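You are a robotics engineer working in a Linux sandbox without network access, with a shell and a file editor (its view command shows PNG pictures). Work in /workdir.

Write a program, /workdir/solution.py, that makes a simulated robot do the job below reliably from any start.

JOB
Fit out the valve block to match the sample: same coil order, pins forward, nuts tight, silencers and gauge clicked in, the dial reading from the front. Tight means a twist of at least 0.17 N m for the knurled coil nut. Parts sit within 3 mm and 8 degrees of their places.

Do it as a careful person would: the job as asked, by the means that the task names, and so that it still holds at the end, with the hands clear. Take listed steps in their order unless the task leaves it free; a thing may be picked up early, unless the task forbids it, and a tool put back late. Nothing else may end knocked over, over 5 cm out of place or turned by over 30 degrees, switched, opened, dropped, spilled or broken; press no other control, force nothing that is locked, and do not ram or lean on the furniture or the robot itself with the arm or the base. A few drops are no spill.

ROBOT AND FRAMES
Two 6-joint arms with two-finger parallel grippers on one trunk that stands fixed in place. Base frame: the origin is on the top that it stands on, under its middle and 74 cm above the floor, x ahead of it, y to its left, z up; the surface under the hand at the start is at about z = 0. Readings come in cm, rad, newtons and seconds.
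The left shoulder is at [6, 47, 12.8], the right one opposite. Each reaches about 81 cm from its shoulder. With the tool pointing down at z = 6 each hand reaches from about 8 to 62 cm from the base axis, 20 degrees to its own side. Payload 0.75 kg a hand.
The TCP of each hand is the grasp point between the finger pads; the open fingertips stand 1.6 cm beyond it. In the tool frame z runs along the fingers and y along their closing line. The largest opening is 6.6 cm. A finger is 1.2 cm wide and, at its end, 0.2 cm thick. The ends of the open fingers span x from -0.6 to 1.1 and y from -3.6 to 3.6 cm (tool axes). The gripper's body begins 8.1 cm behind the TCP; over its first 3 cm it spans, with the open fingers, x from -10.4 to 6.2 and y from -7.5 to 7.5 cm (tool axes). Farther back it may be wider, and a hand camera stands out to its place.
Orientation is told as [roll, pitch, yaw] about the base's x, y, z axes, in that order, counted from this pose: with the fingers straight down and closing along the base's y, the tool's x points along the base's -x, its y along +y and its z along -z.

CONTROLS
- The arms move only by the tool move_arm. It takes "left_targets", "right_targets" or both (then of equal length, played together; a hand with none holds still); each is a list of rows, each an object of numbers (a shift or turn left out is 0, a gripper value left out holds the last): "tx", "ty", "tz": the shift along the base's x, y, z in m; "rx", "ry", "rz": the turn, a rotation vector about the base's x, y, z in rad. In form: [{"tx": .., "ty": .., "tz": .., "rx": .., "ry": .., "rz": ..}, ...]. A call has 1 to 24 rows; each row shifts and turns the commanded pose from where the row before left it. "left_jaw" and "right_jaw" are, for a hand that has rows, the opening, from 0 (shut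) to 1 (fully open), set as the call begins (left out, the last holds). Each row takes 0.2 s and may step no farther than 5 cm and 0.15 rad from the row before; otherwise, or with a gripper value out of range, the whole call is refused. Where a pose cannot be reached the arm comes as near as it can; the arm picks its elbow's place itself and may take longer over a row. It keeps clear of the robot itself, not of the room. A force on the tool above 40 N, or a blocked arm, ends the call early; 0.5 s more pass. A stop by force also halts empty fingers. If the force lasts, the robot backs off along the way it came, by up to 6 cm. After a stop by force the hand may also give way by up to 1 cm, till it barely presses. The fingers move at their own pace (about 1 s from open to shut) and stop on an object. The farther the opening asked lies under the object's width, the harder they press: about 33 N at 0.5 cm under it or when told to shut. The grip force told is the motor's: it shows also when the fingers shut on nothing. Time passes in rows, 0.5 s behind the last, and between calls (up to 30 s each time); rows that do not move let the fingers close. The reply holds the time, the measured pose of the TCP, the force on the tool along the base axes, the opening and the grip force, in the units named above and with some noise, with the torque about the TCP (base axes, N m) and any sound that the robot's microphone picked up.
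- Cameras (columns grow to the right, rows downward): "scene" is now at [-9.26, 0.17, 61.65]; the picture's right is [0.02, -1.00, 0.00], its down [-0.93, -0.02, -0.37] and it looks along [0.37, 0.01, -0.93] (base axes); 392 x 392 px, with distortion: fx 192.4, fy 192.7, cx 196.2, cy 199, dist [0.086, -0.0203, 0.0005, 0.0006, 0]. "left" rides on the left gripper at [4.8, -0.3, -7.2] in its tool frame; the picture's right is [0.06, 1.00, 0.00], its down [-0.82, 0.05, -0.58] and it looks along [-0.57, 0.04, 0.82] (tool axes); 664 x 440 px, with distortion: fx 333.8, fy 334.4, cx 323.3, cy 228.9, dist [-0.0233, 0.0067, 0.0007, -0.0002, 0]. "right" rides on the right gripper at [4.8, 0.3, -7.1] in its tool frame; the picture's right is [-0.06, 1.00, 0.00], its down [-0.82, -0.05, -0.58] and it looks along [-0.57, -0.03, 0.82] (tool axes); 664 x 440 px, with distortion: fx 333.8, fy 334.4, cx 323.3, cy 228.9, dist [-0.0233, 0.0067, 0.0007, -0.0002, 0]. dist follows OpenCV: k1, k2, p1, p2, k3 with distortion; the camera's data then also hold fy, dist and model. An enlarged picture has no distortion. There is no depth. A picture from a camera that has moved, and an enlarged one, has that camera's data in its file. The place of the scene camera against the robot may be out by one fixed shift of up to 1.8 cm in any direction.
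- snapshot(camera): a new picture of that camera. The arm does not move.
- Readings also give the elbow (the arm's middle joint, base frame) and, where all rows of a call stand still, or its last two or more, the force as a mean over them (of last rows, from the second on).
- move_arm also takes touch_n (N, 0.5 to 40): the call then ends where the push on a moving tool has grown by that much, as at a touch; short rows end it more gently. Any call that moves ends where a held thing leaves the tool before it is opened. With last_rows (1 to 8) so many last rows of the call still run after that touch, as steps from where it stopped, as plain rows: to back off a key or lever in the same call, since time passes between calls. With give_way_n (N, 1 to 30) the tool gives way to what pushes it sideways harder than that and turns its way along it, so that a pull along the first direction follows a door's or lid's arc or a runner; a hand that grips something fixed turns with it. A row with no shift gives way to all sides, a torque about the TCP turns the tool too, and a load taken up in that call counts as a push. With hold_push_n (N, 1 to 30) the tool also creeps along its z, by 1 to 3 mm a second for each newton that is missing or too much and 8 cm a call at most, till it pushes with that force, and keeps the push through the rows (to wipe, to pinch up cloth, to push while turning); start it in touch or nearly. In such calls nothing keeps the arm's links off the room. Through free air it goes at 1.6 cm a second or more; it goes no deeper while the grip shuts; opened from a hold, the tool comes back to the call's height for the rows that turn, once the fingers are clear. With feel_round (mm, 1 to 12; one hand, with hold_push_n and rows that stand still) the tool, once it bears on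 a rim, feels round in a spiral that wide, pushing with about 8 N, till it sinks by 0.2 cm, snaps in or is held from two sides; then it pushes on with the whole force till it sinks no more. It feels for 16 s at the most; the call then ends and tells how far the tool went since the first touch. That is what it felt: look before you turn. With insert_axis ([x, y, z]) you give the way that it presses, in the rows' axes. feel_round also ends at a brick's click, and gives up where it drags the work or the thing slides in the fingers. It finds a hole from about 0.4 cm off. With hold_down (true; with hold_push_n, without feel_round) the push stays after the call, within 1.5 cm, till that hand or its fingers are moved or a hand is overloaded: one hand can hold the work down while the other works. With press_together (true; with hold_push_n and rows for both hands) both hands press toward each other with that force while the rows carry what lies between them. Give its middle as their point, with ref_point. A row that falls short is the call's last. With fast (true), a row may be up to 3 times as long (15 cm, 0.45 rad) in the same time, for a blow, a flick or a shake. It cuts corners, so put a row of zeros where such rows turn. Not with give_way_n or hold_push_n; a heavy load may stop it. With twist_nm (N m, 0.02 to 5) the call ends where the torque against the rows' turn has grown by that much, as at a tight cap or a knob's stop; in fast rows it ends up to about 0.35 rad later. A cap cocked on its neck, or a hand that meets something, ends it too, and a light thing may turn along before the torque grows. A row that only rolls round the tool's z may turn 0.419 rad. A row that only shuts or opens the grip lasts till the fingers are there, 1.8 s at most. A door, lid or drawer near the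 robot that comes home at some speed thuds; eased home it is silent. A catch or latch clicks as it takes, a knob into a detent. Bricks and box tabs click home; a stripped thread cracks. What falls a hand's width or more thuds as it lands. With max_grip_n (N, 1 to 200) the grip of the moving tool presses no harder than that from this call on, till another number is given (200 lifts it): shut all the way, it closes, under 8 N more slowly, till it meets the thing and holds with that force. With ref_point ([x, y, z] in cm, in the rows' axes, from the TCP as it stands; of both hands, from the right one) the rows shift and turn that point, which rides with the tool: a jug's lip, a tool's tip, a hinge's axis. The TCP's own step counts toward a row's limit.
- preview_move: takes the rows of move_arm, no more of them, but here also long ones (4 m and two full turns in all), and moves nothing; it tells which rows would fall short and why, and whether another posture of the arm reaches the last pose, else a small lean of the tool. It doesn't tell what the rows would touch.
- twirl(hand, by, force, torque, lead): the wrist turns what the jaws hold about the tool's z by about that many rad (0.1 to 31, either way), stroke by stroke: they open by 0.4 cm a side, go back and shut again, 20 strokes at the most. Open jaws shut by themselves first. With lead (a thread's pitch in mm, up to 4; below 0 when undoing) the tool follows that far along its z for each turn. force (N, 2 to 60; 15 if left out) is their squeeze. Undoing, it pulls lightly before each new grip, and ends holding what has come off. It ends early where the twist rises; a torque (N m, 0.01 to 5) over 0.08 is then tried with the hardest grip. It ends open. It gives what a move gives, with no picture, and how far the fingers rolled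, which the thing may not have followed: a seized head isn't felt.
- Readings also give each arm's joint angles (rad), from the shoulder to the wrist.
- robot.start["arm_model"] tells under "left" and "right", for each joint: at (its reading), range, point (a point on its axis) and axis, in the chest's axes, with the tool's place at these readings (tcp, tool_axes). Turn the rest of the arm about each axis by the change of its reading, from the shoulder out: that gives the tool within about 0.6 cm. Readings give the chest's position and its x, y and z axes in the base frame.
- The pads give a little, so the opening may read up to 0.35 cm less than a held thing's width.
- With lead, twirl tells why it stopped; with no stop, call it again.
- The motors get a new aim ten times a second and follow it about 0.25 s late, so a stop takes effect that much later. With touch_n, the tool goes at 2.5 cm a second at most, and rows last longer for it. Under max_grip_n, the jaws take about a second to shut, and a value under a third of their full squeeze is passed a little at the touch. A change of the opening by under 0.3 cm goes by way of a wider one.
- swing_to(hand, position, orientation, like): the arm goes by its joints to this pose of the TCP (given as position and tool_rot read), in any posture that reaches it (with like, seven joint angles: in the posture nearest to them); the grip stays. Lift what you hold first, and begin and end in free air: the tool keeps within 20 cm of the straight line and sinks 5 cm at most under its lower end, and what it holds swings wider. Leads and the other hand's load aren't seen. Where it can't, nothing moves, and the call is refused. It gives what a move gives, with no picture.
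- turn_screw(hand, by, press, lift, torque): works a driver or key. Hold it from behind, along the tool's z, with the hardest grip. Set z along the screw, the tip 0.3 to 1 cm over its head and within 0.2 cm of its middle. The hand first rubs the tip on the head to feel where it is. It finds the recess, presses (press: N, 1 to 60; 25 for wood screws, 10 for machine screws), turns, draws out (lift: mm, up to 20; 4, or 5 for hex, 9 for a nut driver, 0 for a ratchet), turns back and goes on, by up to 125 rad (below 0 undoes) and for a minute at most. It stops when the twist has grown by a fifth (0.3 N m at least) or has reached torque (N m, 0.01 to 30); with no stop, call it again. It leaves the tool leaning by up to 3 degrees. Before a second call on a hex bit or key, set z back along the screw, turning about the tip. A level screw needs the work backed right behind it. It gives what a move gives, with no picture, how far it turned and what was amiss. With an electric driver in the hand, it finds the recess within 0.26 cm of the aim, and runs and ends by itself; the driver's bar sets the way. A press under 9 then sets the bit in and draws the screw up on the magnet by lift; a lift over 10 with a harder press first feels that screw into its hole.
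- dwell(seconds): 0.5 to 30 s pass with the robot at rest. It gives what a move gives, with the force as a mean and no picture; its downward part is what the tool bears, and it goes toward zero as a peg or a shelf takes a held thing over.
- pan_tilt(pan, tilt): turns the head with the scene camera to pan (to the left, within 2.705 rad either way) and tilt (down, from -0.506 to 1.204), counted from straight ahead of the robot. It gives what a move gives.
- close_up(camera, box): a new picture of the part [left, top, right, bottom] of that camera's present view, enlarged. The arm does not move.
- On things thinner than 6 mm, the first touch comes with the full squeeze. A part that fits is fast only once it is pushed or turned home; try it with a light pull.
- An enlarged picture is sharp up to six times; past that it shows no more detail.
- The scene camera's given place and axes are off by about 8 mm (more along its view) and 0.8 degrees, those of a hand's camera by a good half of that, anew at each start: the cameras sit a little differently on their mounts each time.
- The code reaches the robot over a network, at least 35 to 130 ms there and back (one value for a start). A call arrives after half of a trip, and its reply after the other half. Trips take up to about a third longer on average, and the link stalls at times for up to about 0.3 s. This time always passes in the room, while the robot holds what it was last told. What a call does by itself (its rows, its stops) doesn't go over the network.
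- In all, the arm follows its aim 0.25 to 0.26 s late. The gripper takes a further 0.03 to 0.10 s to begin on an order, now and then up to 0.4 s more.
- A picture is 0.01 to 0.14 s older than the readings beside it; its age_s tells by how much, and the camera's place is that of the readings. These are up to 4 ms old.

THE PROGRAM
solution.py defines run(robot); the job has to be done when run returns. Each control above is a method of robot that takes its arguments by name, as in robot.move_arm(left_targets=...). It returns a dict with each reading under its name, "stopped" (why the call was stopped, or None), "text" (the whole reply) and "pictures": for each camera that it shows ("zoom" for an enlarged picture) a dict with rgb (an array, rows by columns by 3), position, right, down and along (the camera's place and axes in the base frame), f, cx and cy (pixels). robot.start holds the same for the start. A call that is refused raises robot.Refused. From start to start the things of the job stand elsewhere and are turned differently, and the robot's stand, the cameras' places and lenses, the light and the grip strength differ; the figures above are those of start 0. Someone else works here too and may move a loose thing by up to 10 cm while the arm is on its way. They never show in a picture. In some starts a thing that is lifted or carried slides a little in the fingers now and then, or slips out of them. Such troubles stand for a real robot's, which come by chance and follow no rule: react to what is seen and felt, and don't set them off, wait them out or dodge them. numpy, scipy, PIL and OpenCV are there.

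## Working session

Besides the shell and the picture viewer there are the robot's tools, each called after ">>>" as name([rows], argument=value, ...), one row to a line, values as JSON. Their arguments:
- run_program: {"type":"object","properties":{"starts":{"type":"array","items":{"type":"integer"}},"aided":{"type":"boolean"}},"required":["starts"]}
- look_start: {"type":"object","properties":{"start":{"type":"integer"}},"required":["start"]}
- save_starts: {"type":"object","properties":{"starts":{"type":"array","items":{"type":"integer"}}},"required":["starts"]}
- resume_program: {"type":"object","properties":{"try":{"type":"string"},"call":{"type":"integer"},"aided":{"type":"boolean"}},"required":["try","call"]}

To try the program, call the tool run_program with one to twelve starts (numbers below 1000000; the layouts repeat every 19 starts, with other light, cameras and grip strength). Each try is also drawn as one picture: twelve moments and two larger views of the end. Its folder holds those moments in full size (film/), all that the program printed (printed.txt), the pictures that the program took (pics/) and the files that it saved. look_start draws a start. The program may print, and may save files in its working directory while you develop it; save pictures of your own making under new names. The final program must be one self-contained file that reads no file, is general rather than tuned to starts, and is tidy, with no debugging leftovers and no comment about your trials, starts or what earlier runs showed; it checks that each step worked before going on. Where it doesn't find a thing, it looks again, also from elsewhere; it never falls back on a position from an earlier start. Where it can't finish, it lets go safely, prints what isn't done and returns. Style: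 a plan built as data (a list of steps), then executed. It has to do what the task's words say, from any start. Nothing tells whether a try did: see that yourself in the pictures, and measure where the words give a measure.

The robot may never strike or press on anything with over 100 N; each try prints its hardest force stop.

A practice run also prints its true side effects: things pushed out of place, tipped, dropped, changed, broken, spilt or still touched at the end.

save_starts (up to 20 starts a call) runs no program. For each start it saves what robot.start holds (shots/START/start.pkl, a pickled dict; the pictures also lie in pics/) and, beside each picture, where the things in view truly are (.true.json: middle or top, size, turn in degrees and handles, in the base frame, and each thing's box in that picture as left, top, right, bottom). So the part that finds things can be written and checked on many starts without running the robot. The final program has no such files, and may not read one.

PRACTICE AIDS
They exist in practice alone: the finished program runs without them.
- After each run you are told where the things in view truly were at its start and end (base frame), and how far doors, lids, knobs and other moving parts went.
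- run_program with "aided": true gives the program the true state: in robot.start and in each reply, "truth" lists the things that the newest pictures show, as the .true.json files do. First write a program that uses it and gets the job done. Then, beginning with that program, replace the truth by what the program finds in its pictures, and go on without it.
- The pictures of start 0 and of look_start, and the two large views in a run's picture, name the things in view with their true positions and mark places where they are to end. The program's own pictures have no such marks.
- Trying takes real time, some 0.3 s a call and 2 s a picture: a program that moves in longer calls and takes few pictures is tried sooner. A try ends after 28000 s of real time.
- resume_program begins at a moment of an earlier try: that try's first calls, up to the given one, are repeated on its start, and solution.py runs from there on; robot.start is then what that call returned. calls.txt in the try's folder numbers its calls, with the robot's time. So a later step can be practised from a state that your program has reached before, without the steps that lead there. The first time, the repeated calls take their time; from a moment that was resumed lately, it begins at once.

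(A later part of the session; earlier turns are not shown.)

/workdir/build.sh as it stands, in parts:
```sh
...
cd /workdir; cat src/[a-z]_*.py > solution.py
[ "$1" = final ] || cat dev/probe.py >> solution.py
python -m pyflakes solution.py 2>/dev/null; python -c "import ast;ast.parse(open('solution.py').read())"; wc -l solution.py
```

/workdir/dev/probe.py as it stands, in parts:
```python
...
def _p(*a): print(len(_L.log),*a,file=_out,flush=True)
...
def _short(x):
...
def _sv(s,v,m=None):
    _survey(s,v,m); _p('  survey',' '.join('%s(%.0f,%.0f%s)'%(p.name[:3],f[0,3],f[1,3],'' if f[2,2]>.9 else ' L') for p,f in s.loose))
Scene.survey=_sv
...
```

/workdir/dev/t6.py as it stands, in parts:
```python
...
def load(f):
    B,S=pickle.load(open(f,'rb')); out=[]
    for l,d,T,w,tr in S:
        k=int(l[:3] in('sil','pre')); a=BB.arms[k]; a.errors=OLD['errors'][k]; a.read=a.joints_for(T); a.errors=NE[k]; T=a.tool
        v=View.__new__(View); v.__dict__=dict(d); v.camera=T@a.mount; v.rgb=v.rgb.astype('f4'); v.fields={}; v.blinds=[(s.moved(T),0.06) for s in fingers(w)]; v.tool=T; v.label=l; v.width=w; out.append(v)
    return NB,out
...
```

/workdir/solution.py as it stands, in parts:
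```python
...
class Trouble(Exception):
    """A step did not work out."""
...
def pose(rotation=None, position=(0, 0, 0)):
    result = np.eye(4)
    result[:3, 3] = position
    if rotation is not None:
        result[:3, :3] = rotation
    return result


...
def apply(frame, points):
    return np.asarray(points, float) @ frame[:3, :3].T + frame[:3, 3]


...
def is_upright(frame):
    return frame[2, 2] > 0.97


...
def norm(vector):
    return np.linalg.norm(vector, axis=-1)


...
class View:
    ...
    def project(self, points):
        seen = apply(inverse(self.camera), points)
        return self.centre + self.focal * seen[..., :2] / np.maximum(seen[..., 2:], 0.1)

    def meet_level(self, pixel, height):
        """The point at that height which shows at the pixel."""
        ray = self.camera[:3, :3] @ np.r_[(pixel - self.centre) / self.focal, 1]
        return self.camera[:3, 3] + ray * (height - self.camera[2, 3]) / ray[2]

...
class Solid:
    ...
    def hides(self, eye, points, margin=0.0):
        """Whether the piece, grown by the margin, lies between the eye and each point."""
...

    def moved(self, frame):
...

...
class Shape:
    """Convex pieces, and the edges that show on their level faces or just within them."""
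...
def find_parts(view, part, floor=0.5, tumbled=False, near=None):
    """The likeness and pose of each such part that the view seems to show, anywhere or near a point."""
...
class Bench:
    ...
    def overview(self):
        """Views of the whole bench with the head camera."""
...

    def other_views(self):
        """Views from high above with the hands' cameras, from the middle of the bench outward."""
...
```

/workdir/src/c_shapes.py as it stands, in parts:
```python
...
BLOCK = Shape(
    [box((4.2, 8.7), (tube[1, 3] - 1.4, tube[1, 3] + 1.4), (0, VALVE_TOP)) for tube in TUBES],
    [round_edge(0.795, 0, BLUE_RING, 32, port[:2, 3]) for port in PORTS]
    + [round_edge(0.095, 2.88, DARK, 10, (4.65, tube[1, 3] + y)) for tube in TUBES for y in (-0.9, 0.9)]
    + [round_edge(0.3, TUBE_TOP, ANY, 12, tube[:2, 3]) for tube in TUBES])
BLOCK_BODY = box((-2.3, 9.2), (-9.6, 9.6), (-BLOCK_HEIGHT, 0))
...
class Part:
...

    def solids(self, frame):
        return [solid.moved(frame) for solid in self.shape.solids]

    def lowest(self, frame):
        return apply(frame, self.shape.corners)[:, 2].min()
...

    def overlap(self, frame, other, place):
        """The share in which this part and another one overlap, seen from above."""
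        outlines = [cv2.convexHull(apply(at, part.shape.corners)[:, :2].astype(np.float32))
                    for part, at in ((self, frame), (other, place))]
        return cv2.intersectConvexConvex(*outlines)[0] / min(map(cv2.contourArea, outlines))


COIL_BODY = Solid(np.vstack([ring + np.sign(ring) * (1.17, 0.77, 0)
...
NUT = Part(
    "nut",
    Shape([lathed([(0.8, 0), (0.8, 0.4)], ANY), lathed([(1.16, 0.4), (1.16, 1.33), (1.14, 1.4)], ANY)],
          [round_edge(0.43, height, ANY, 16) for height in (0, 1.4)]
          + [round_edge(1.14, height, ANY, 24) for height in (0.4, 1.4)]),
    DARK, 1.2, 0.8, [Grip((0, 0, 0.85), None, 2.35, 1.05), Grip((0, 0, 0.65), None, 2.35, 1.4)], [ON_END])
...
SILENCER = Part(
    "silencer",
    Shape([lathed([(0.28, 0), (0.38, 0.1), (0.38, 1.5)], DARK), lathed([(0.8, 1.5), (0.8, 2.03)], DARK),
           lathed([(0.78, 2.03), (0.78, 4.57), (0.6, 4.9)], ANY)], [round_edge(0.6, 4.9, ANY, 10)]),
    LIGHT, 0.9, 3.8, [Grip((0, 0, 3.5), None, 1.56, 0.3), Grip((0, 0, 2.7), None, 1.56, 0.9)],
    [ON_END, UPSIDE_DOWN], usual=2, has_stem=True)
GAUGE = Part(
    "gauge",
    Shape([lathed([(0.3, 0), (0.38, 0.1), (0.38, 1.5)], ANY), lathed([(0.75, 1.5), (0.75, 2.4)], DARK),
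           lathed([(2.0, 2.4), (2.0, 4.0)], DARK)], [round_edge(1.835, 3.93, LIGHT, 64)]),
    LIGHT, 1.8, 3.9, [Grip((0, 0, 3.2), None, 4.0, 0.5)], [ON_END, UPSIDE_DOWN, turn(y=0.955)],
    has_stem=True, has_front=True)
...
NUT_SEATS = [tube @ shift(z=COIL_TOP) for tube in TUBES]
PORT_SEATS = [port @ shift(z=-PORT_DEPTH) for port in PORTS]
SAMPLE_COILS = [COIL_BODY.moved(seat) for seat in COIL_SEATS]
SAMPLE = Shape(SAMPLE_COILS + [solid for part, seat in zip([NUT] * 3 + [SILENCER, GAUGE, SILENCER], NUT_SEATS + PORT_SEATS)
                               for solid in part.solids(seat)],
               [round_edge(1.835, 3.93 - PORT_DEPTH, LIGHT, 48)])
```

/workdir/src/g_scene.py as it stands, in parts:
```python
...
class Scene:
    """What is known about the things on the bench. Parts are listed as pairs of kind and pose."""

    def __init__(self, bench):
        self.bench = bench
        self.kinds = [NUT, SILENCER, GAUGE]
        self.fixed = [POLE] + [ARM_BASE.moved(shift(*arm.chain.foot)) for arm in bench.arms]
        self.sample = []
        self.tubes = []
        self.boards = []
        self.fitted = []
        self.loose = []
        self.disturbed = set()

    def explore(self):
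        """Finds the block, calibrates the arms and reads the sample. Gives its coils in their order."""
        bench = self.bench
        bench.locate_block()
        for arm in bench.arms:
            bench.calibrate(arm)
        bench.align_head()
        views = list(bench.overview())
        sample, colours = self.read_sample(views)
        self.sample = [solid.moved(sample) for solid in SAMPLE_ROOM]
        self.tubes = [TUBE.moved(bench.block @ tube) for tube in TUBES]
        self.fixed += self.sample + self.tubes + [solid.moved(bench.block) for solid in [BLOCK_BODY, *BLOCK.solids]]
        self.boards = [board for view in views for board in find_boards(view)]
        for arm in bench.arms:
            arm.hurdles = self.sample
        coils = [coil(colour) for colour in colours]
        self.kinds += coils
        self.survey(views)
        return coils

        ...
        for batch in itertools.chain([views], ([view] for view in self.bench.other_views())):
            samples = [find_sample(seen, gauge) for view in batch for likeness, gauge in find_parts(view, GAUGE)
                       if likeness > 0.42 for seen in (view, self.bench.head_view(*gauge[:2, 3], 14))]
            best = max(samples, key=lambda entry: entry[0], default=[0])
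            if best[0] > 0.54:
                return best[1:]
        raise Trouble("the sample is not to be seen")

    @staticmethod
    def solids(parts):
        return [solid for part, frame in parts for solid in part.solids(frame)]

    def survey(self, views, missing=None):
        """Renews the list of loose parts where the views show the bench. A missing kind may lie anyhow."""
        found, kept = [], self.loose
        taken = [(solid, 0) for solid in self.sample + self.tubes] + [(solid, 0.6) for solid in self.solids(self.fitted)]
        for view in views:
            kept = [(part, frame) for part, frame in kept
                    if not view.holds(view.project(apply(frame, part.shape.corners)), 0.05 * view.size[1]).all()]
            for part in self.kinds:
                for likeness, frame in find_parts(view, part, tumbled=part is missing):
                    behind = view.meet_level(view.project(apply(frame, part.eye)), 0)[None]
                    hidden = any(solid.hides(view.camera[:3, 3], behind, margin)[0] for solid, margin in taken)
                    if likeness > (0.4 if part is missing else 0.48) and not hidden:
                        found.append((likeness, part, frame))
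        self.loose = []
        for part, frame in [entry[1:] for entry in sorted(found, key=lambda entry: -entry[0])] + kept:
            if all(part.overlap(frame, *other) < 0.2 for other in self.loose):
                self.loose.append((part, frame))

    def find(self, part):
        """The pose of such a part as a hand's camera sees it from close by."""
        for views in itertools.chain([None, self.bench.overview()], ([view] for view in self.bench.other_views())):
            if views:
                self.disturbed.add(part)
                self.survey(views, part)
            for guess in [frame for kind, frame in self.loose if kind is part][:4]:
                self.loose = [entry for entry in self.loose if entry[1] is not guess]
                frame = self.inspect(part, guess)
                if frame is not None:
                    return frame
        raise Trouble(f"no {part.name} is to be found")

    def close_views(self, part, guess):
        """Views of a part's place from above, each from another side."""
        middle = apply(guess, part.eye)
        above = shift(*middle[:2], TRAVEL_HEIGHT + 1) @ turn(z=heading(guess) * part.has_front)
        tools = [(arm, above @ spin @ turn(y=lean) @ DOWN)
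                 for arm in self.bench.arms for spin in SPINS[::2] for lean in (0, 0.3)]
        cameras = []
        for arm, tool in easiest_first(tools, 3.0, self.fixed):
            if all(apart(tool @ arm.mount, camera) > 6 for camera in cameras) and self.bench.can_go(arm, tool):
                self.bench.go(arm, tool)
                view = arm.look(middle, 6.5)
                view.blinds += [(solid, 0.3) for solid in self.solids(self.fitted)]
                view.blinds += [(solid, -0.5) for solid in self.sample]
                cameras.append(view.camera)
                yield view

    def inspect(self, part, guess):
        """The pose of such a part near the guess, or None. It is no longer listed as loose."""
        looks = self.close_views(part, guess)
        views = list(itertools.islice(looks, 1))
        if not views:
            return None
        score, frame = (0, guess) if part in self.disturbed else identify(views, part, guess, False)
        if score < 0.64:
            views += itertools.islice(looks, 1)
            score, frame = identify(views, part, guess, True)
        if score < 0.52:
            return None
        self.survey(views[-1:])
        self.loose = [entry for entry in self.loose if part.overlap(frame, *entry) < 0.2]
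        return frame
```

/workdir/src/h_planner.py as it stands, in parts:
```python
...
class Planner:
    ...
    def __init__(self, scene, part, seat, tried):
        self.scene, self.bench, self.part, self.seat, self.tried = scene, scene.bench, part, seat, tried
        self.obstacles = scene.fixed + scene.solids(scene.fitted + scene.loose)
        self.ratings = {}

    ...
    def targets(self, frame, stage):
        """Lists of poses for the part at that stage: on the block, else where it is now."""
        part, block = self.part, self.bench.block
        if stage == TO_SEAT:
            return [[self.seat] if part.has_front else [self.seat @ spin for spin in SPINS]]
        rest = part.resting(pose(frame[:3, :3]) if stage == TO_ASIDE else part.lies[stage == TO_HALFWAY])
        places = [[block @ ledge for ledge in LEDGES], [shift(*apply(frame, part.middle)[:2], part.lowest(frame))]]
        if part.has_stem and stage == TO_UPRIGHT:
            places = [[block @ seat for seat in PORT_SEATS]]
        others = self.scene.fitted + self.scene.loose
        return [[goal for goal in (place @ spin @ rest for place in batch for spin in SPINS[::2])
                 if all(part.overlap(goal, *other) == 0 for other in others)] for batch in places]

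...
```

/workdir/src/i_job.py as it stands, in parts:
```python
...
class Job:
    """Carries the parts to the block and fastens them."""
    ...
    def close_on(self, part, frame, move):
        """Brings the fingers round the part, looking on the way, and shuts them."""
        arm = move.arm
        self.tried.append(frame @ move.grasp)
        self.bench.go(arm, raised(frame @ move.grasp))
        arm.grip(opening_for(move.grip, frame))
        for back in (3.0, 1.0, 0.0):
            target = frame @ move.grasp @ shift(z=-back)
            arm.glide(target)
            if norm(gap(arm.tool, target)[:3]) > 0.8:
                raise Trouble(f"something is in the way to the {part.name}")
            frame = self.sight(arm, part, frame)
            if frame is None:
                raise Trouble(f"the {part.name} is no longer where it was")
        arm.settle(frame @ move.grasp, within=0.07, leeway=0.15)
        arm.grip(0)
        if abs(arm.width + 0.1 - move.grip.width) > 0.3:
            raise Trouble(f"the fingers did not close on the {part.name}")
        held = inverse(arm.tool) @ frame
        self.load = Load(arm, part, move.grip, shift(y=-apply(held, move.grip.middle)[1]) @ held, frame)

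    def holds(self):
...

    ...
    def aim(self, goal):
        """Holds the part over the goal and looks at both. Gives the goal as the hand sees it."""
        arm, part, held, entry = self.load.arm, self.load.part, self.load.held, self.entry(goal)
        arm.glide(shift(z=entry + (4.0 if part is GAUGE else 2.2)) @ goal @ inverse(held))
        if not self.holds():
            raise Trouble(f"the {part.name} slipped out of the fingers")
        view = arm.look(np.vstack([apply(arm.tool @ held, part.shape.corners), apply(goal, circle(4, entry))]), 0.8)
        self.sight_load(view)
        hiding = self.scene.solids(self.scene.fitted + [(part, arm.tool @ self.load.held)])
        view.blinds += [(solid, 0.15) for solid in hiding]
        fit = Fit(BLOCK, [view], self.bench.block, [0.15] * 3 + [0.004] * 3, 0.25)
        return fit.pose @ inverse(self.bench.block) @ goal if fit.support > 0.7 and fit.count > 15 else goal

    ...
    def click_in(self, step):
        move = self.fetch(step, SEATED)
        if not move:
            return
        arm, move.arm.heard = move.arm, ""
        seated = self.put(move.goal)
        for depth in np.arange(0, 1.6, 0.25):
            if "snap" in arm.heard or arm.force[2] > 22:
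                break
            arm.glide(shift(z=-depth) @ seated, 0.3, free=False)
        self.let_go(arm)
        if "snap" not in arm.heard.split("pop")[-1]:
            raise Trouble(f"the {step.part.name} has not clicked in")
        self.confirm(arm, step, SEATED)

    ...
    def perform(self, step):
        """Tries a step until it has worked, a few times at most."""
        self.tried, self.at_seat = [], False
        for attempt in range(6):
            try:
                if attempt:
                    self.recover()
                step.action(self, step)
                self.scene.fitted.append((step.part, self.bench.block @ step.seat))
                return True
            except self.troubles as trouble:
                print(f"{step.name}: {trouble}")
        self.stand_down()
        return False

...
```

```bash
cd /workdir; for s in 10 13 14; do echo == $s; cut -c1-200 runs/019_start$s/trace.txt | grep -E "survey|PRINT|TROUBLE|TEXT|next_move|boards|identify" | grep -v "heard"; done | head -150
```

```text
== 10
75   survey coi(9,35) gau(14,-27) coi(12,25) nut(6,23) nut(4,28) nut(1,33) coi(9,30) sil(22,-18) sil(24,-14) sil(43,-19 L)
75 boards ['[ 16.01 -19.04 28.12 -9.73]', '[ 12.49 -27.7 28.02 -9.79]', '[ 13.07 -23.28 19.86 -12.56]', '[ 12.62 -27.58 21. -10.96]', '[58.65 30.29 62.48 54.36]']
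78     identify coil 1 False 0.93 [ 9.02 29.9 0.73 0.32 -0.2 83.59] up [0.01 0. 1. ]
78   survey coi(12,25) nut(6,23) coi(9,30) nut(4,28) nut(1,24) coi(9,35) gau(14,-27) nut(1,33) sil(22,-18) sil(24,-14) sil(43,-19 L)
79   next_move ([ 9.02 29.9 0.73 0.32 -0.2 83.59]) -> (left, w2.20, [ 0. 0. 2.25 0. 0. 180.01], [23.14 12.27 5.2 0. 0. 0.29], 0)
105     identify coil 1 False 0.96 [11.89 24.83 0.85 0.06 -0.18 9.9 ] up [0. 0. 1.]
105   survey coi(12,25) nut(5,23) nut(4,28) nut(1,24) coi(9,35) gau(14,-27) nut(1,33) sil(22,-18) sil(24,-14) sil(43,-19 L)
106   next_move ([11.89 24.83 0.85 0.06 -0.18 9.9 ]) -> (left, w2.20, [-0. 0. 2.25 0. -0. 0. ], [23.16 7.07 5.2 0. 0. 0.29], 0)
131     identify coil 1 False 0.95 [ 9.08 34.8 0.79 -0.02 0.14 19.84] up [-0. -0. 1.]
131   survey coi(9,35) nut(4,28) sil(3,23 L) nut(5,23) nut(1,24) gau(14,-27) nut(1,33) sil(22,-18) sil(24,-14) sil(43,-19 L)
132   next_move ([ 9.08 34.8 0.79 -0.02 0.14 19.84]) -> (left, w3.28, [ -0.14 -0.64 3.95 11.25 11.25 -89.5 ], [23.19 1.87 5.2 0. 0. 0.29], 0)
160     identify nut 1 False 0.79 [ 4.12 28.02 0.8 -0.21 -0.08 0. ] up [ 0. -0. 1.]
160   survey nut(6,23) nut(4,28) gau(14,-27) nut(1,33) sil(22,-18) sil(24,-14) sil(43,-19 L)
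161   next_move ([ 4.12 28.02 0.8 -0.21 -0.08 0. ]) -> (left, w2.35, [ 0. 0. 1.9 -0. -0. -90.01], [23.14 12.27 8.2 0. 0. 90.3 ], 0)
228    TEXT move_arm ['stopped in row 18 (left hand): the torque grew by the amount asked; the commanded pose is now the measured one']
244     identify nut 1 False 0.76 [ 5.56 22.98 0.76 -0.73 0.03 -0. ] up [-0. -0.01 1. ]
244   survey nut(6,23) gau(14,-27) nut(1,33) sil(22,-18) sil(24,-14) sil(43,-19 L)
245   next_move ([ 5.56 22.98 0.76 -0.73 0.03 -0. ]) -> (left, w2.35, [ 0. 0. 1.9 -0. -0. -90.01], [23.16 7.07 8.2 0. 0. 90.3 ], 0)
312    TEXT move_arm ['stopped in row 18 (left hand): the torque grew by the amount asked; the commanded pose is now the measured one']
332     identify nut 1 False 0.79 [ 0.79 33.26 0.84 -0.18 0.17 -0. ] up [-0. -0. 1.]
332   survey nut(1,33) gau(14,-27) sil(22,-18) sil(24,-14) sil(43,-19 L)
333   next_move ([ 0.79 33.26 0.84 -0.18 0.17 -0. ]) -> (left, w2.35, [ 0. 0. 1.9 -0. -0. -112.51], [ 23.19 1.87 8.2 0. 0. 112.8 ], 0)
412    TEXT move_arm ['stopped in row 4 (left hand): the torque grew by the amount asked; the commanded pose is now the measured one']
432     identify silencer 1 False 0.77 [ 21.59 -17.86 0.78 0.07 -0.06 -0. ] up [0. 0. 1.]
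432   survey sil(24,-14) sil(22,-18) gau(14,-27) sil(43,-19 L)
433   next_move ([ 21.59 -17.86 0.78 0.07 -0.06 -0. ]) -> (right, w1.56, [ 0.04 0.09 4.14 8.44 -12.63 67.14], [16.53 13.23 0.9 0. 0. 0.29], 0)
467     identify silencer 1 False 0.77 [ 24.22 -14.15 0.78 0.07 -0.09 -0. ] up [0. 0. 1.]
467   survey sil(24,-14) gau(14,-27) sil(43,-19 L)
468   next_move ([ 24.22 -14.15 0.78 0.07 -0.09 -0. ]) -> (right, w1.56, [-0. -0. 3.8 0. -0. 67.5], [ 16.6 0.83 0.9 0. 0. -22.21], 0)
494     identify gauge 1 False 0.77 [ 14.41 -27.18 0.08 -0.1 -0.05 -57.92] up [ 0. -0. 1.]
494   survey gau(14,-27) sil(43,-19 L)
495   next_move ([ 14.41 -27.18 0.08 -0.1 -0.05 -57.92]) -> (right, w4.00, [ 0. -0. 3.7 0. -0. 135.01], [16.56 7.03 0.9 0. 0. 0.29], 0)
522 PRINT Done.
522 PRINT calls 522 real 1227 cpu 88
== 13
80   survey coi(29,16) coi(26,26) nut(19,24) nut(21,19) nut(22,14) coi(27,21) gau(12,-29) sil(28,-20) sil(7,-19)
80 boards ['[ 6.93 -19.9 12.28 -11.57]', '[ 5.89 -29.42 15.61 -11.34]', '[ 0.22 -25.14 15.58 -11.38]', '[ 0.31 -29.34 15.55 -11.38]', '[58.33 12.39 61.98 19.42]', '[58.17 12.37 62.03 35.69]']
83     identify coil 1 False 0.91 [27.21 20.61 0.88 0.22 -0.01 25.48] up [0. 0. 1.]
83   survey coi(29,15) nut(21,19) coi(27,21) nut(22,14) coi(26,26) nut(19,24) gau(12,-29) sil(28,-20) sil(7,-19)
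84   next_move ([27.21 20.61 0.88 0.22 -0.01 25.48]) -> (left, w2.20, [-0. 0. 2.25 0. -0. 0. ], [22.88 -2.89 5.2 0. 0. 0.13], 0)
112     identify coil 1 False 0.95 [28.78 15.63 0.91 0.18 -0.29 11.54] up [0.01 0. 1. ]
112   survey coi(29,16) nut(22,14) nut(21,19) coi(26,26) nut(19,24) gau(12,-29) sil(28,-20) sil(7,-19)
113   next_move ([28.78 15.63 0.91 0.18 -0.29 11.54]) -> (left, w2.20, [ -0.53 0. 2.85 22.44 -0. -178.61], [22.89 -8.09 5.2 0. 0. 0.13], 0)
145     identify coil 1 False 0.94 [25.65 25.55 0.84 0.25 0.26 21.49] up [-0. 0.01 1. ]
145   survey coi(26,25) nut(22,14) nut(21,19) nut(19,24) gau(12,-29) sil(28,-20) sil(7,-19)
146   next_move ([25.65 25.55 0.84 0.25 0.26 21.49]) -> (left, w2.20, [-0. 0. 2.25 0. -0. 0. ], [16.49 -5. 2.4 0. 0. 0.13], 1)
150 PRINT right coil on: the coil is no longer where it was
164   survey coi(24,23) nut(19,23) nut(22,14) nut(21,19) gau(12,-29) sil(28,-20) sil(7,-19)
170     identify coil 2 True 0.93 [24.54 22.79 0.83 0.53 0.15 21.96] up [-0. 0.01 1. ]
170   survey coi(25,23) nut(28,30) nut(33,20) nut(19,23) nut(22,14) nut(21,19) gau(12,-29) sil(28,-20) sil(7,-19)
171   next_move ([24.54 22.79 0.83 0.53 0.15 21.96]) -> (left, w2.20, [-0. 0. 2.25 0. -0. 0. ], [16.49 -5. 2.4 0. 0. 0.13], 1)
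202     identify coil 2 True 0.93 [16.44 -5.06 2.4 0.1 0.05 0.37] up [-0. 0. 1.]
202   survey coi(17,-5) nut(28,30) nut(33,20) nut(19,23) nut(22,14) nut(21,19) gau(12,-29) sil(28,-20) sil(7,-19)
203   next_move ([16.44 -5.06 2.4 0.1 0.05 0.37]) -> (right, w2.20, [-0. 0. 2.25 0. -0. 0. ], [ 22.9 -13.29 5.2 0. 0. 0.13], 0)
229     identify nut 1 False 0.11 [28.56 29.56 1.18 0. -0.02 -0. ] up [0. 0. 1.]
232     identify nut 2 True 0.12 [ 28.64 29.14 2.38 -8.36 -10.89 0.8 ] up [-0.19 -0.15 -0.97]
235     identify nut 1 False 0.17 [31.79 18.41 8.57 0.01 -0.05 -0. ] up [0. 0. 1.]
238     identify nut 2 True 0.44 [33.88 18.4 11.49 -0.25 90.35 0.25] up [-1. 0. -0.01]
241     identify nut 1 False 0.78 [19.42 23.61 0.84 -0.59 -0.44 0. ] up [ 0.01 -0.01 1. ]
241   survey nut(19,24) nut(21,19) nut(22,14) gau(12,-29) sil(28,-20) sil(7,-19)
242   next_move ([19.42 23.61 0.84 -0.59 -0.44 0. ]) -> (left, w2.35, [ -0. 0. 1.9 -0. -0. -67.5], [22.88 -2.89 8.2 0. 0. 67.63], 0)
318    TEXT move_arm ['stopped in row 18 (right hand): the torque grew by the amount asked; the commanded pose is now the measured one']
344     identify nut 1 False 0.73 [20.94 18.61 0.85 -0.44 -0.57 0. ] up [ 0.01 -0.01 1. ]
344   survey nut(21,19) nut(23,14) gau(12,-29) sil(28,-20) sil(7,-19)
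345   next_move ([20.94 18.61 0.85 -0.44 -0.57 0. ]) -> (left, w2.35, [ -0.01 0.02 1.93 -8.44 -12.63 -67.14], [ 22.89 -8.09 8.2 0. 0. -22.38], 0)
414    TEXT move_arm ['stopped in row 19 (right hand): the torque grew by the amount asked; the commanded pose is now the measured one']
438     identify nut 1 False 0.76 [22.47 13.67 0.85 -0.41 -0.24 0. ] up [ 0. -0.01 1. ]
438   survey nut(23,14) gau(12,-29) sil(28,-20) sil(7,-19)
440   next_move ([22.47 13.67 0.85 -0.41 -0.24 0. ]) -> (right, w2.35, [ -0.11 -0.26 1.89 16.86 -25.23 66.03], [ 22.9 -13.29 8.2 0. 0. -67.38], 0)
507    TEXT move_arm ['stopped in row 18 (right hand): the torque grew by the amount asked; the commanded pose is now the measured one']
523     identify silencer 1 False 0.68 [ 28.39 -20.21 0.05 0.04 -0.07 -0. ] up [0. 0. 1.]
523   survey sil(28,-20) gau(12,-29) sil(7,-19)
524   next_move ([ 28.39 -20.21 0.05 0.04 -0.07 -0. ]) -> (right, w1.56, [-0. -0. 3.8 0. -0. 45. ], [ 16.28 -1.9 0.9 0. 0. -22.38], 0)
555     identify silencer 1 False 0.72 [ 7.49 -18.83 0.77 0.1 -0.06 -0. ] up [0. 0. 1.]
555   survey sil(7,-19) gau(12,-29)
556   next_move ([ 7.49 -18.83 0.77 0.1 -0.06 -0. ]) -> (right, w1.56, [ 0. -0. 3.8 0. -0. 90.01], [ 16.31 -14.3 0.9 0. 0. -44.88], 0)
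585     identify gauge 1 False 0.73 [ 12.48 -28.88 0.06 0.15 -0.18 -87.18] up [0. 0. 1.]
585   survey gau(12,-29) sil(4,-21 L)
586   next_move ([ 12.48 -28.88 0.06 0.15 -0.18 -87.18]) -> (right, w4.00, [ 0. 0. 3.7 -0. -0. -157.51], [16.29 -8.1 0.9 0. 0. 0.13], 0)
640 PRINT Done.
640 PRINT calls 640 real 1580 cpu 153
== 14
85   survey coi(15,30) coi(14,19) nut(8,25) nut(8,30) nut(8,20) coi(15,25) gau(7,-24) sil(5,-13) sil(4,-9) sil(43,-25 L)
85 boards ['[ 4.77 -18.55 9.43 -6.2 ]', '[ 3.63 -23.89 10.2 -8.77]', '[ -0.34 -22.86 10.19 -6.2 ]', '[ -0.08 -23.99 10.09 -9.38]', '[59.48 23.81 63.21 47.09]']
88     identify coil 1 False 0.92 [14.45 24.76 0.78 0.26 0.1 3.94] up [-0. 0. 1.]
88   survey coi(14,25) coi(14,19) coi(15,30) nut(8,25) nut(8,30) nut(8,20) gau(7,-24) sil(5,-13) sil(4,-9) sil(43,-25 L)
89   next_move ([14.45 24.76 0.78 0.26 0.1 3.94]) -> (left, w2.20, [-0. 0. 2.25 0. -0. 0. ], [23.68 7.13 5.2 0. 0. -0.46], 0)
115     identify coil 1 False 0.95 [ 14.09 19.58 0.8 0.29 0.04 -10. ] up [-0. 0. 1.]
115   survey coi(14,19) coi(15,30) nut(8,25) nut(8,30) nut(8,20) gau(7,-24) sil(5,-13) sil(4,-9) sil(43,-25 L)
116   next_move ([ 14.09 19.58 0.8 0.29 0.04 -10. ]) -> (left, w2.20, [-0. 0. 2.25 0. -0. 0. ], [23.64 1.93 5.2 0. 0. -0.46], 0)
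147     identify coil 1 False 0.94 [14.84 29.93 0.76 0.31 0.15 0.09] up [-0. 0.01 1. ]
147   survey coi(15,30) nut(8,25) nut(8,30) nut(8,20) gau(7,-24) sil(5,-13) sil(4,-9) sil(43,-25 L)
148   next_move ([14.84 29.93 0.76 0.31 0.15 0.09]) -> (left, w2.20, [-0. 0. 2.25 0. -0. 0. ], [23.59 -3.27 5.2 0. 0. -0.46], 0)
180     identify nut 1 False 0.72 [ 7.9 25.18 0.78 -0.46 -0.2 0. ] up [ 0. -0.01 1. ]
180   survey nut(8,20) nut(8,25) nut(3,19) nut(8,30) gau(7,-24) sil(5,-13) sil(4,-9) sil(43,-25 L)
181   next_move ([ 7.9 25.18 0.78 -0.46 -0.2 0. ]) -> (left, w2.35, [ 0. 0. 1.9 -0. -0. -90.01], [23.68 7.13 8.2 0. 0. 89.55], 0)
259    TEXT move_arm ['stopped in row 17 (left hand): the torque grew by the amount asked; the commanded pose is now the measured one']
280     identify nut 1 False 0.74 [ 7.55 20. 0.77 -0.84 0.21 -0. ] up [-0. -0.01 1. ]
280   survey nut(8,20) nut(8,30) gau(7,-24) sil(5,-13) sil(4,-9) sil(43,-25 L)
281   next_move ([ 7.55 20. 0.77 -0.84 0.21 -0. ]) -> (left, w2.35, [ 0. 0. 1.9 -0. -0. -90.01], [23.64 1.93 8.2 0. 0. 89.55], 0)
354    TEXT move_arm ['stopped in row 18 (left hand): the torque grew by the amount asked; the commanded pose is now the measured one']
375     identify nut 1 False 0.77 [ 8.28 30.39 0.75 -0.55 0.31 -0. ] up [-0.01 -0.01 1. ]
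375   survey nut(8,30) gau(7,-24) sil(5,-13) sil(4,-9) sil(43,-25 L)
376   next_move ([ 8.28 30.39 0.75 -0.55 0.31 -0. ]) -> (left, w2.35, [ 0. 0. 1.9 -0. -0. -90.01], [23.59 -3.27 8.2 0. 0. 89.55], 0)
463    TEXT move_arm ['stopped in row 20 (right hand): the torque grew by the amount asked; the commanded pose is now the measured one']
485     identify silencer 1 False 0.75 [ 5.07 -13.55 0.78 0.14 -0.08 -0. ] up [0. 0. 1.]
485   survey sil(4,-9) sil(5,-14) gau(7,-24) sil(43,-25 L)
486   next_move ([ 5.07 -13.55 0.78 0.14 -0.08 -0. ]) -> (right, w1.56, [ 0. 0.09 4.14 11.25 -11.25 89.5 ], [ 17.09 8.19 0.9 0. 0. -45.46], 0)
519     identify silencer 1 False 0.74 [ 4.19 -9.14 0.75 0.09 0.18 0. ] up [-0. 0. 1.]
519   survey sil(4,-9) nut(9,-8) sil(2,-17 L) gau(7,-24) sil(43,-25 L)
520   next_move ([ 4.19 -9.14 0.75 0.09 0.18 0. ]) -> (right, w1.56, [ -0. 0. 3.8 -0. -0. -67.5], [ 16.99 -4.21 0.9 0. 0. 112.05], 0)
547     identify gauge 1 False 0.75 [ 7.16 -24.2 0.03 -0.29 -0.08 153.26] up [-0. -0. 1.]
547   survey gau(7,-24) nut(9,-8) sil(2,-17 L) sil(43,-25 L)
548   next_move ([ 7.16 -24.2 0.03 -0.29 -0.08 153.26]) -> (right, w4.00, [ -0. 0. 3.7 -0. -0. -45. ], [17.04 1.99 0.9 0. 0. -0.46], 0)
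599 PRINT Done.
599 PRINT calls 599 real 1374 cpu 90
```

```bash
cd /workdir; cut -c1-200 runs/019_start13/trace.txt | tail -32; cut -c1-200 runs/019_start14/trace.txt | tail -32; cat dev/exp_drop.py; cat dev/lib.py
```

```text
582 perform (gauge in) cpu 145
585     identify gauge 1 False 0.73 [ 12.48 -28.88 0.06 0.15 -0.18 -87.18] up [0. 0. 1.]
585   survey gau(12,-29) sil(4,-21 L)
585   inspect (gauge, [ 12.37 -28.61 0.5 0. 0. 0. ]) -> [ 12.48 -28.88 0.06 0.15 -0.18 -87.18]
586   next_move ([ 12.48 -28.88 0.06 0.15 -0.18 -87.18]) -> (right, w4.00, [ 0. 0. 3.7 -0. -0. -157.51], [16.29 -8.1 0.9 0. 0. 0.13], 0)
590   sight (gauge, [ 12.48 -28.88 0.06 0.15 -0.18 -87.18]) -> [ 12.47 -28.94 0. -0.13 -0.41 -87.37]
590       score 0.69
592   sight (gauge, [ 12.47 -28.94 0. -0.13 -0.41 -87.37]) -> [ 12.48 -28.92 0.01 -0.19 -0.69 -87.49]
592       score 0.72
594   sight (gauge, [ 12.48 -28.92 0.01 -0.19 -0.69 -87.49]) -> [ 12.48 -28.91 -0. -0.19 -0.72 -87.52]
594       score 0.71
601     load gauge like 0.78 swung 0.78 held [ -0.06 -0. -3.73 -0.25 -0.03 157.52] change [-0.02 -0.01 0.01 0.11 -0.22 0.12]
601     aim [-0.01 -0. 0. -0.02 0.01 0.01]
607       push to z 5.33 off [0. 0.1 0.62] F [-0.2 -3.2 17. ] w 3.85
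609     load gauge like 0.78 swung 0.78 held [ -0.06 0. -3.72 -0.3 -0.11 157.52] change [-0. 0. -0. -0.05 -0.05 -0.01]
609     aim [ 0.01 -0.01 -0. -0.05 -0.1 0.07]
617       push to z 5.32 off [0.01 0.06 0.59] F [-0.7 -4.5 17.3] w 3.85
619     load gauge like 0.78 swung 0.78 held [ -0.06 0. -3.72 -0.34 -0.06 157.51] change [-0. -0. 0. 0.04 -0.02 0.02]
619     aim [-0.01 0.01 0. -0.02 -0.04 0.07]
624       push to z 5.33 off [-0.07 0.02 0.59] F [-1.8 -4.7 19.5] w 3.85
626     load gauge like 0.78 swung 0.78 held [ -0.06 0. -3.72 -0.32 -0.07 157.51] change [ 0. -0. -0. -0.01 0.01 0. ]
626     aim [-0. 0.01 -0.02 -0.03 -0.08 0.1 ]
630       push to z 5.31 off [ 0.09 0.03 -0.07] F [0.8 0.2 2.6] w 3.85
631       push to z 4.61 off [0.11 0.05 0.08] F [ 1.2 -1. 6.9] w 3.85
632    TEXT move_arm ['heard: snap']
632       push to z 4.36 off [0.12 0.04 0.26] F [ 0. -2.2 13.7] w 3.85
636   sight (gauge, [16.29 -8.1 0.9 0. 0. 0.13]) -> [16.3 -8.09 0.9 0.01 -0.19 0.45]
636       score 0.89
636     confirm 0.89 [ 0. 0.01 0. 0.01 -0.19 0.33]
636 recover () cpu 153
640 PRINT Done.
640 PRINT calls 640 real 1580 cpu 153
547     identify gauge 1 False 0.75 [ 7.16 -24.2 0.03 -0.29 -0.08 153.26] up [-0. -0. 1.]
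547   survey gau(7,-24) nut(9,-8) sil(2,-17 L) sil(43,-25 L)
547   inspect (gauge, [ 6.96 -23.97 0.5 0. 0. 0. ]) -> [ 7.16 -24.2 0.03 -0.29 -0.08 153.26]
548   next_move ([ 7.16 -24.2 0.03 -0.29 -0.08 153.26]) -> (right, w4.00, [ -0. 0. 3.7 -0. -0. -45. ], [17.04 1.99 0.9 0. 0. -0.46], 0)
552   sight (gauge, [ 7.16 -24.2 0.03 -0.29 -0.08 153.26]) -> [ 7.14 -24.21 0.01 -0.61 0.46 153.31]
552       score 0.71
554   sight (gauge, [ 7.14 -24.21 0.01 -0.61 0.46 153.31]) -> [ 7.12 -24.24 -0.01 -0.62 0.75 153.27]
554       score 0.72
556   sight (gauge, [ 7.12 -24.24 -0.01 -0.62 0.75 153.27]) -> [ 7.1 -24.21 0. -0.61 0.79 153.29]
556       score 0.72
564     load gauge like 0.81 swung 0.81 held [-0.07 0.06 -3.64 1.15 -0.49 44.88] change [-0.01 0.06 0.02 -1.25 -0.13 0.01]
564     aim [-0.01 0.01 0.02 0.02 -0.01 -0.02]
572       push to z 5.27 off [-0. 0.15 0.66] F [ 0.3 -1.2 15.2] w 3.86
574     load gauge like 0.79 swung 0.80 held [-0.07 0.06 -3.64 1.09 -0.54 44.85] change [-0. -0. -0. 0.04 -0.08 0.03]
574     aim [-0. -0. 0. 0.03 -0.02 -0.06]
577       push to z 5.24 off [0.01 0.09 0.62] F [-0.4 -2.7 14.6] w 3.86
579     load gauge like 0.79 swung 0.79 held [-0.07 0.06 -3.64 1.09 -0.57 44.91] change [-0. 0. 0. -0.01 -0.02 -0.07]
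579     aim [ 0. 0.02 0.02 0.01 -0.04 0.06]
584       push to z 5.26 off [-0.04 0.18 0.77] F [-0.3 1.1 15.5] w 3.86
586     load gauge like 0.80 swung 0.80 held [-0.07 0.05 -3.64 1.01 -0.56 44.92] change [ 0. -0.01 -0. 0.08 -0.02 -0. ]
586     aim [-0. 0. 0.01 0.02 -0.01 -0.03]
589       push to z 5.25 off [-0.12 0.06 0.12] F [0.6 2.5 3.2] w 3.86
590       push to z 4.55 off [-0.11 0.04 0.09] F [-0.5 2.4 4.4] w 3.86
591       push to z 4.30 off [-0.11 0.09 0.34] F [-1.1 -3.8 2.5] w 3.86
592    TEXT move_arm ['heard: snap']
592       push to z 4.05 off [-0.12 0.09 0.47] F [-1.1 -3.1 9.5] w 3.86
596   sight (gauge, [17.04 1.99 0.9 0. 0. -0.46]) -> [17.07 1.99 0.89 0.06 0.03 -0.58]
596       score 0.97
596     confirm 0.97 [ 0.04 0. -0.01 0.06 0.03 -0.12]
596 recover () cpu 90
599 PRINT Done.
599 PRINT calls 599 real 1374 cpu 90

def _run(robot):
    job=Job(robot); coils=job.prepare(); plan=[s for s in make_plan(coils) if 'tight' not in s.name]; b=job.bench
    rng=np.random.default_rng(int(abs(b.block[0,3])*1000))
    for step in plan:
        try:
            move=job.fetch(step); arm=move.arm
            over=shift(z=TRAVEL_HEIGHT-(move.goal@move.grasp)[2,3])@move.goal@move.grasp
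            path=[j for leg in arm.route(arm.read,arm.joints_for(over)) for j in leg]
            k=max(1,int(rng.uniform(0,0.8)*len(path))); arm.follow(path[:k]); at=arm.tool[:3,3]
            job.load=None; arm.grip(arm.opening); print('DROP',step.name,at,arm.heard); arm.heard=''
        except Trouble as t:
            print('T',t); job.recover()
    things={}
    for v in b.overview():
        for t in robot.log[-1][2].get('truth') or []:
            things[(t['name'],round(t['centre'][0]),round(t['centre'][1]))]=t
    for key,t in things.items():
        if 'board' in key[0] or 'bin' in key[0]: continue
        print('THING',t)
        m=np.array(t['centre']); done=[]
        views=[(arm,shift(*m[:2],TRAVEL_HEIGHT+1)@spin@turn(y=lean)@DOWN) for arm in b.arms for spin in SPINS[::2] for lean in (0,0.3)]
        for s,arm,tool in sorted([(job.strain(a,t_,3.0,job.fixed)+3*norm(t_[:2,2]),a,t_) for a,t_ in views],key=lambda e:e[0]):
            c=(tool@arm.mount)[:3,3]
            if s<np.inf and len(done)<2 and all(norm(c-d)>6 for d in done) and b.can_go(arm,tool):
                b.go(arm,tool); arm.look(m,6.5); done.append(c); print('  LOOK',len(robot.log))
import glob,os
exec(''.join(open(f).read() for f in sorted(glob.glob('/workdir/src/[a-z]_*.py'))))
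np.set_printoptions(precision=3,suppress=True,linewidth=200)
def undist(p):
    if 'dist' not in p: return p
    K=np.array([[p['f'],0,p['cx']],[0,p['fy'],p['cy']],[0,0,1.]]);N=K.copy();N[1,1]=p['f']
    mx,my=cv2.initUndistortRectifyMap(K,np.array(p['dist'],float),None,N,p['rgb'].shape[1::-1],cv2.CV_32FC1)
    q={k:v for k,v in p.items() if k not in('dist','fy')}; q['rgb']=cv2.remap(p['rgb'],mx,my,cv2.INTER_CUBIC); return q
def draw(view,items,crop=None,scale=1,size=None):
    """items: (shape,pose)"""
    im=view.rgb.clip(0,255).astype(np.uint8)[...,::-1]
    o=np.zeros(2)
    if crop is not None:
        c=view.project(crop[0]); r=crop[1]*view.scale(crop[0]); scale=(size or 300)/(2*r); o=c-r
        im=cv2.warpAffine(im,np.array([[scale,0,-o[0]*scale],[0,scale,-o[1]*scale]]),(size or 300,)*2,flags=cv2.INTER_CUBIC)
    else: im=cv2.warpAffine(im,np.array([[scale,0,0],[0,scale,0.]]),tuple((view.size*scale).astype(int)),flags=cv2.INTER_CUBIC)
    im=im.copy()
    for sh,T in items:
        rows=sh.edges(T,view)
        if not len(rows): continue
        n,t,g=find_edges(view,T,rows,2.0); uv=view.project(apply(T,rows[:,:3]))
        for u,tt,gg in zip(uv,t,g):
            ok=gg and norm(u-tt)<1.2
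            cv2.circle(im,tuple(np.int32(np.round((u-o)*scale*16))),20,(0,255,255) if ok else (255,0,255),-1,cv2.LINE_AA,4)
    return im
```

```bash
cd /workdir; python - <<'E'
import re
def sub(f,a,b,n=1):
    s=open(f).read(); assert s.count(a)>=1,(f,a); 
    if n==1: assert s.count(a)==1,(f,a,s.count(a))
    open(f,'w').write(s.replace(a,b))
c='src/c_shapes.py'; g='src/g_scene.py'; h='src/h_planner.py'; j='src/i_job.py'
sub(c,'''    def solids(self, frame):
        return [solid.moved(frame) for solid in self.shape.solids]

''','')
sub(c,'''
    def overlap(self, frame, other, place):
        """The share in which this part and another one overlap, seen from above."""
        outlines = [cv2.convexHull(apply(at, part.shape.corners)[:, :2].astype(np.float32))
                    for part, at in ((self, frame), (other, place))]
        return cv2.intersectConvexConvex(*outlines)[0] / min(map(cv2.contourArea, outlines))
''','''

# A part of some kind at a pose, and how sure that is.
Thing = namedtuple("Thing", "part frame likeness", defaults=[1.0])


def solids_of(things):
    return [solid.moved(thing.frame) for thing in things for solid in thing.part.shape.solids]


def overlap(*things):
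    """The share in which two things overlap, seen from above."""
    outlines = [cv2.convexHull(apply(thing.frame, thing.part.shape.corners)[:, :2].astype(np.float32))
                for thing in things]
    return cv2.intersectConvexConvex(*outlines)[0] / min(map(cv2.contourArea, outlines))
''')
sub(c,'''SAMPLE = Shape(SAMPLE_COILS + [solid for part, seat in zip([NUT] * 3 + [SILENCER, GAUGE, SILENCER], NUT_SEATS + PORT_SEATS)
                               for solid in part.solids(seat)],
''','''SAMPLE = Shape(SAMPLE_COILS + solids_of(map(Thing, [NUT] * 3 + [SILENCER, GAUGE, SILENCER], NUT_SEATS + PORT_SEATS)),
''')
sub(g,'''"""What is known about the things on the bench. Parts are listed as pairs of kind and pose."""''','''"""What is known about the things on the bench."""''')
sub(g,'''        self.tubes = []
''','''        self.valves = []
        self.tubes = []
''')
sub(g,'''        self.fixed += self.sample + self.tubes + [solid.moved(bench.block) for solid in [BLOCK_BODY, *BLOCK.solids]]
''','''        self.valves = [solid.moved(bench.block) for solid in BLOCK.solids]
        self.fixed += self.sample + self.tubes + self.valves + [BLOCK_BODY.moved(bench.block)]
''')
s=open(g).read()
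a=s.index('    @staticmethod\n    def solids(parts)'); b=s.index('    def close_views')
s=s[:a]+'''    def survey(self, views, missing=None):
        """Renews the list of loose parts where the views show the bench. A missing kind may lie anyhow."""
        found, kept = [], self.loose
        taken = [(solid, 0) for solid in self.sample + self.valves + self.tubes]
        taken += [(solid, 0.6) for solid in solids_of(self.fitted)]
        for view in views:
            kept = [thing for thing in kept if not view.holds(
                view.project(apply(thing.frame, thing.part.shape.corners)), 0.05 * view.size[1]).all()]
            for part in self.kinds:
                for likeness, frame in find_parts(view, part, tumbled=part is missing):
                    behind = view.meet_level(view.project(apply(frame, part.eye)), 0)[None]
                    hidden = any(solid.hides(view.camera[:3, 3], behind, margin)[0] for solid, margin in taken)
                    if likeness > (0.4 if part is missing else 0.48) and not hidden:
                        found.append(Thing(part, frame, likeness))
        self.loose = []
        for thing in sorted(found + kept, key=lambda thing: -thing.likeness):
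            if all(overlap(thing, other) < 0.2 for other in self.loose):
                self.loose.append(thing)

    def find(self, part):
        """The pose of such a part as a hand's camera sees it from close by."""
        for views in itertools.chain([None, self.bench.overview()], ([view] for view in self.bench.other_views())):
            if views:
                self.disturbed.add(part)
                self.survey(views, part)
            for guess in [thing for thing in self.loose if thing.part is part][:4]:
                self.loose = [thing for thing in self.loose if thing is not guess]
                frame = self.inspect(part, guess.frame)
                if frame is not None:
                    return frame
        raise Trouble(f"no {part.name} is to be found")

'''+s[b:]
s=s.replace('''                view.blinds += [(solid, 0.3) for solid in self.solids(self.fitted)]
''','''                view.blinds += [(solid, 0.25) for solid in self.valves + solids_of(self.fitted)]
''')
s=s.replace('''        if score < 0.64:
''','''        if score < 0.64 or not is_upright(frame):
''')
s=s.replace('''[entry for entry in self.loose if part.overlap(frame, *entry) < 0.2]''','''[thing for thing in self.loose if overlap(Thing(part, frame), thing) < 0.2]''')
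open(g,'w').write(s)
sub(h,'scene.solids(scene.fitted + scene.loose)','solids_of(scene.fitted + scene.loose)')
sub(h,'part.overlap(goal, *other) == 0','overlap(Thing(part, goal), other) == 0')
sub(j,'self.scene.solids(self.scene.fitted + [(part, arm.tool @ self.load.held)])','solids_of(self.scene.fitted + [Thing(part, arm.tool @ self.load.held)])')
sub(j,'self.scene.fitted.append((step.part, self.bench.block @ step.seat))','self.scene.fitted.append(Thing(step.part, self.bench.block @ step.seat))')
sub(j,'''        arm, move.arm.heard = move.arm, ""
''','''        arm = move.arm
        arm.heard = ""
''')
sub('dev/probe.py',"""'%s(%.0f,%.0f%s)'%(p.name[:3],f[0,3],f[1,3],'' if f[2,2]>.9 else ' L') for p,f in s.loose""","""'%s%.0f(%.0f,%.0f%s)'%(p.name[:3],100*l,f[0,3],f[1,3],'' if f[2,2]>.9 else ' L') for p,f,l in s.loose""")
E
grep -n "\.solids(\|\.overlap(" src/*.py dev/*.py | head
cat > dev/exp_false.py <<'E'

def _run(robot):
    job=Job(robot); sc=job.scene; coils=sc.explore(); b=job.bench
    truth={}
    views=[]
    for v in b.overview():
        views.append(v)
        for t in robot.log[-1][2].get('truth') or []: truth[(t['name'],round(t['centre'][0]),round(t['centre'][1]))]=t
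    pts=np.array([t['centre'][:2] for k,t in truth.items() if 'board' not in k[0] and 'bin' not in k[0]])
    for part in sc.kinds:
        sc.loose=[]; sc.disturbed.add(part); sc.survey(views,part)
        c=[t for t in sc.loose if t.part is part]
        d=[norm(pts-apply(t.frame,part.middle)[:2]).min() for t in c]
        _p('TRUE',part.name,['%.2f'%t.likeness for t,x in zip(c,d) if x<2.5])
        for t in [t for t,x in zip(c,d) if x>=2.5][:3]:
            _p('FALSE',part.name,'%.2f'%t.likeness,_short(t.frame[:3,3])); sc.inspect(part,t.frame)
E
./build.sh; cat dev/exp_false.py >> solution.py
```

```text
1754 solution.py
```

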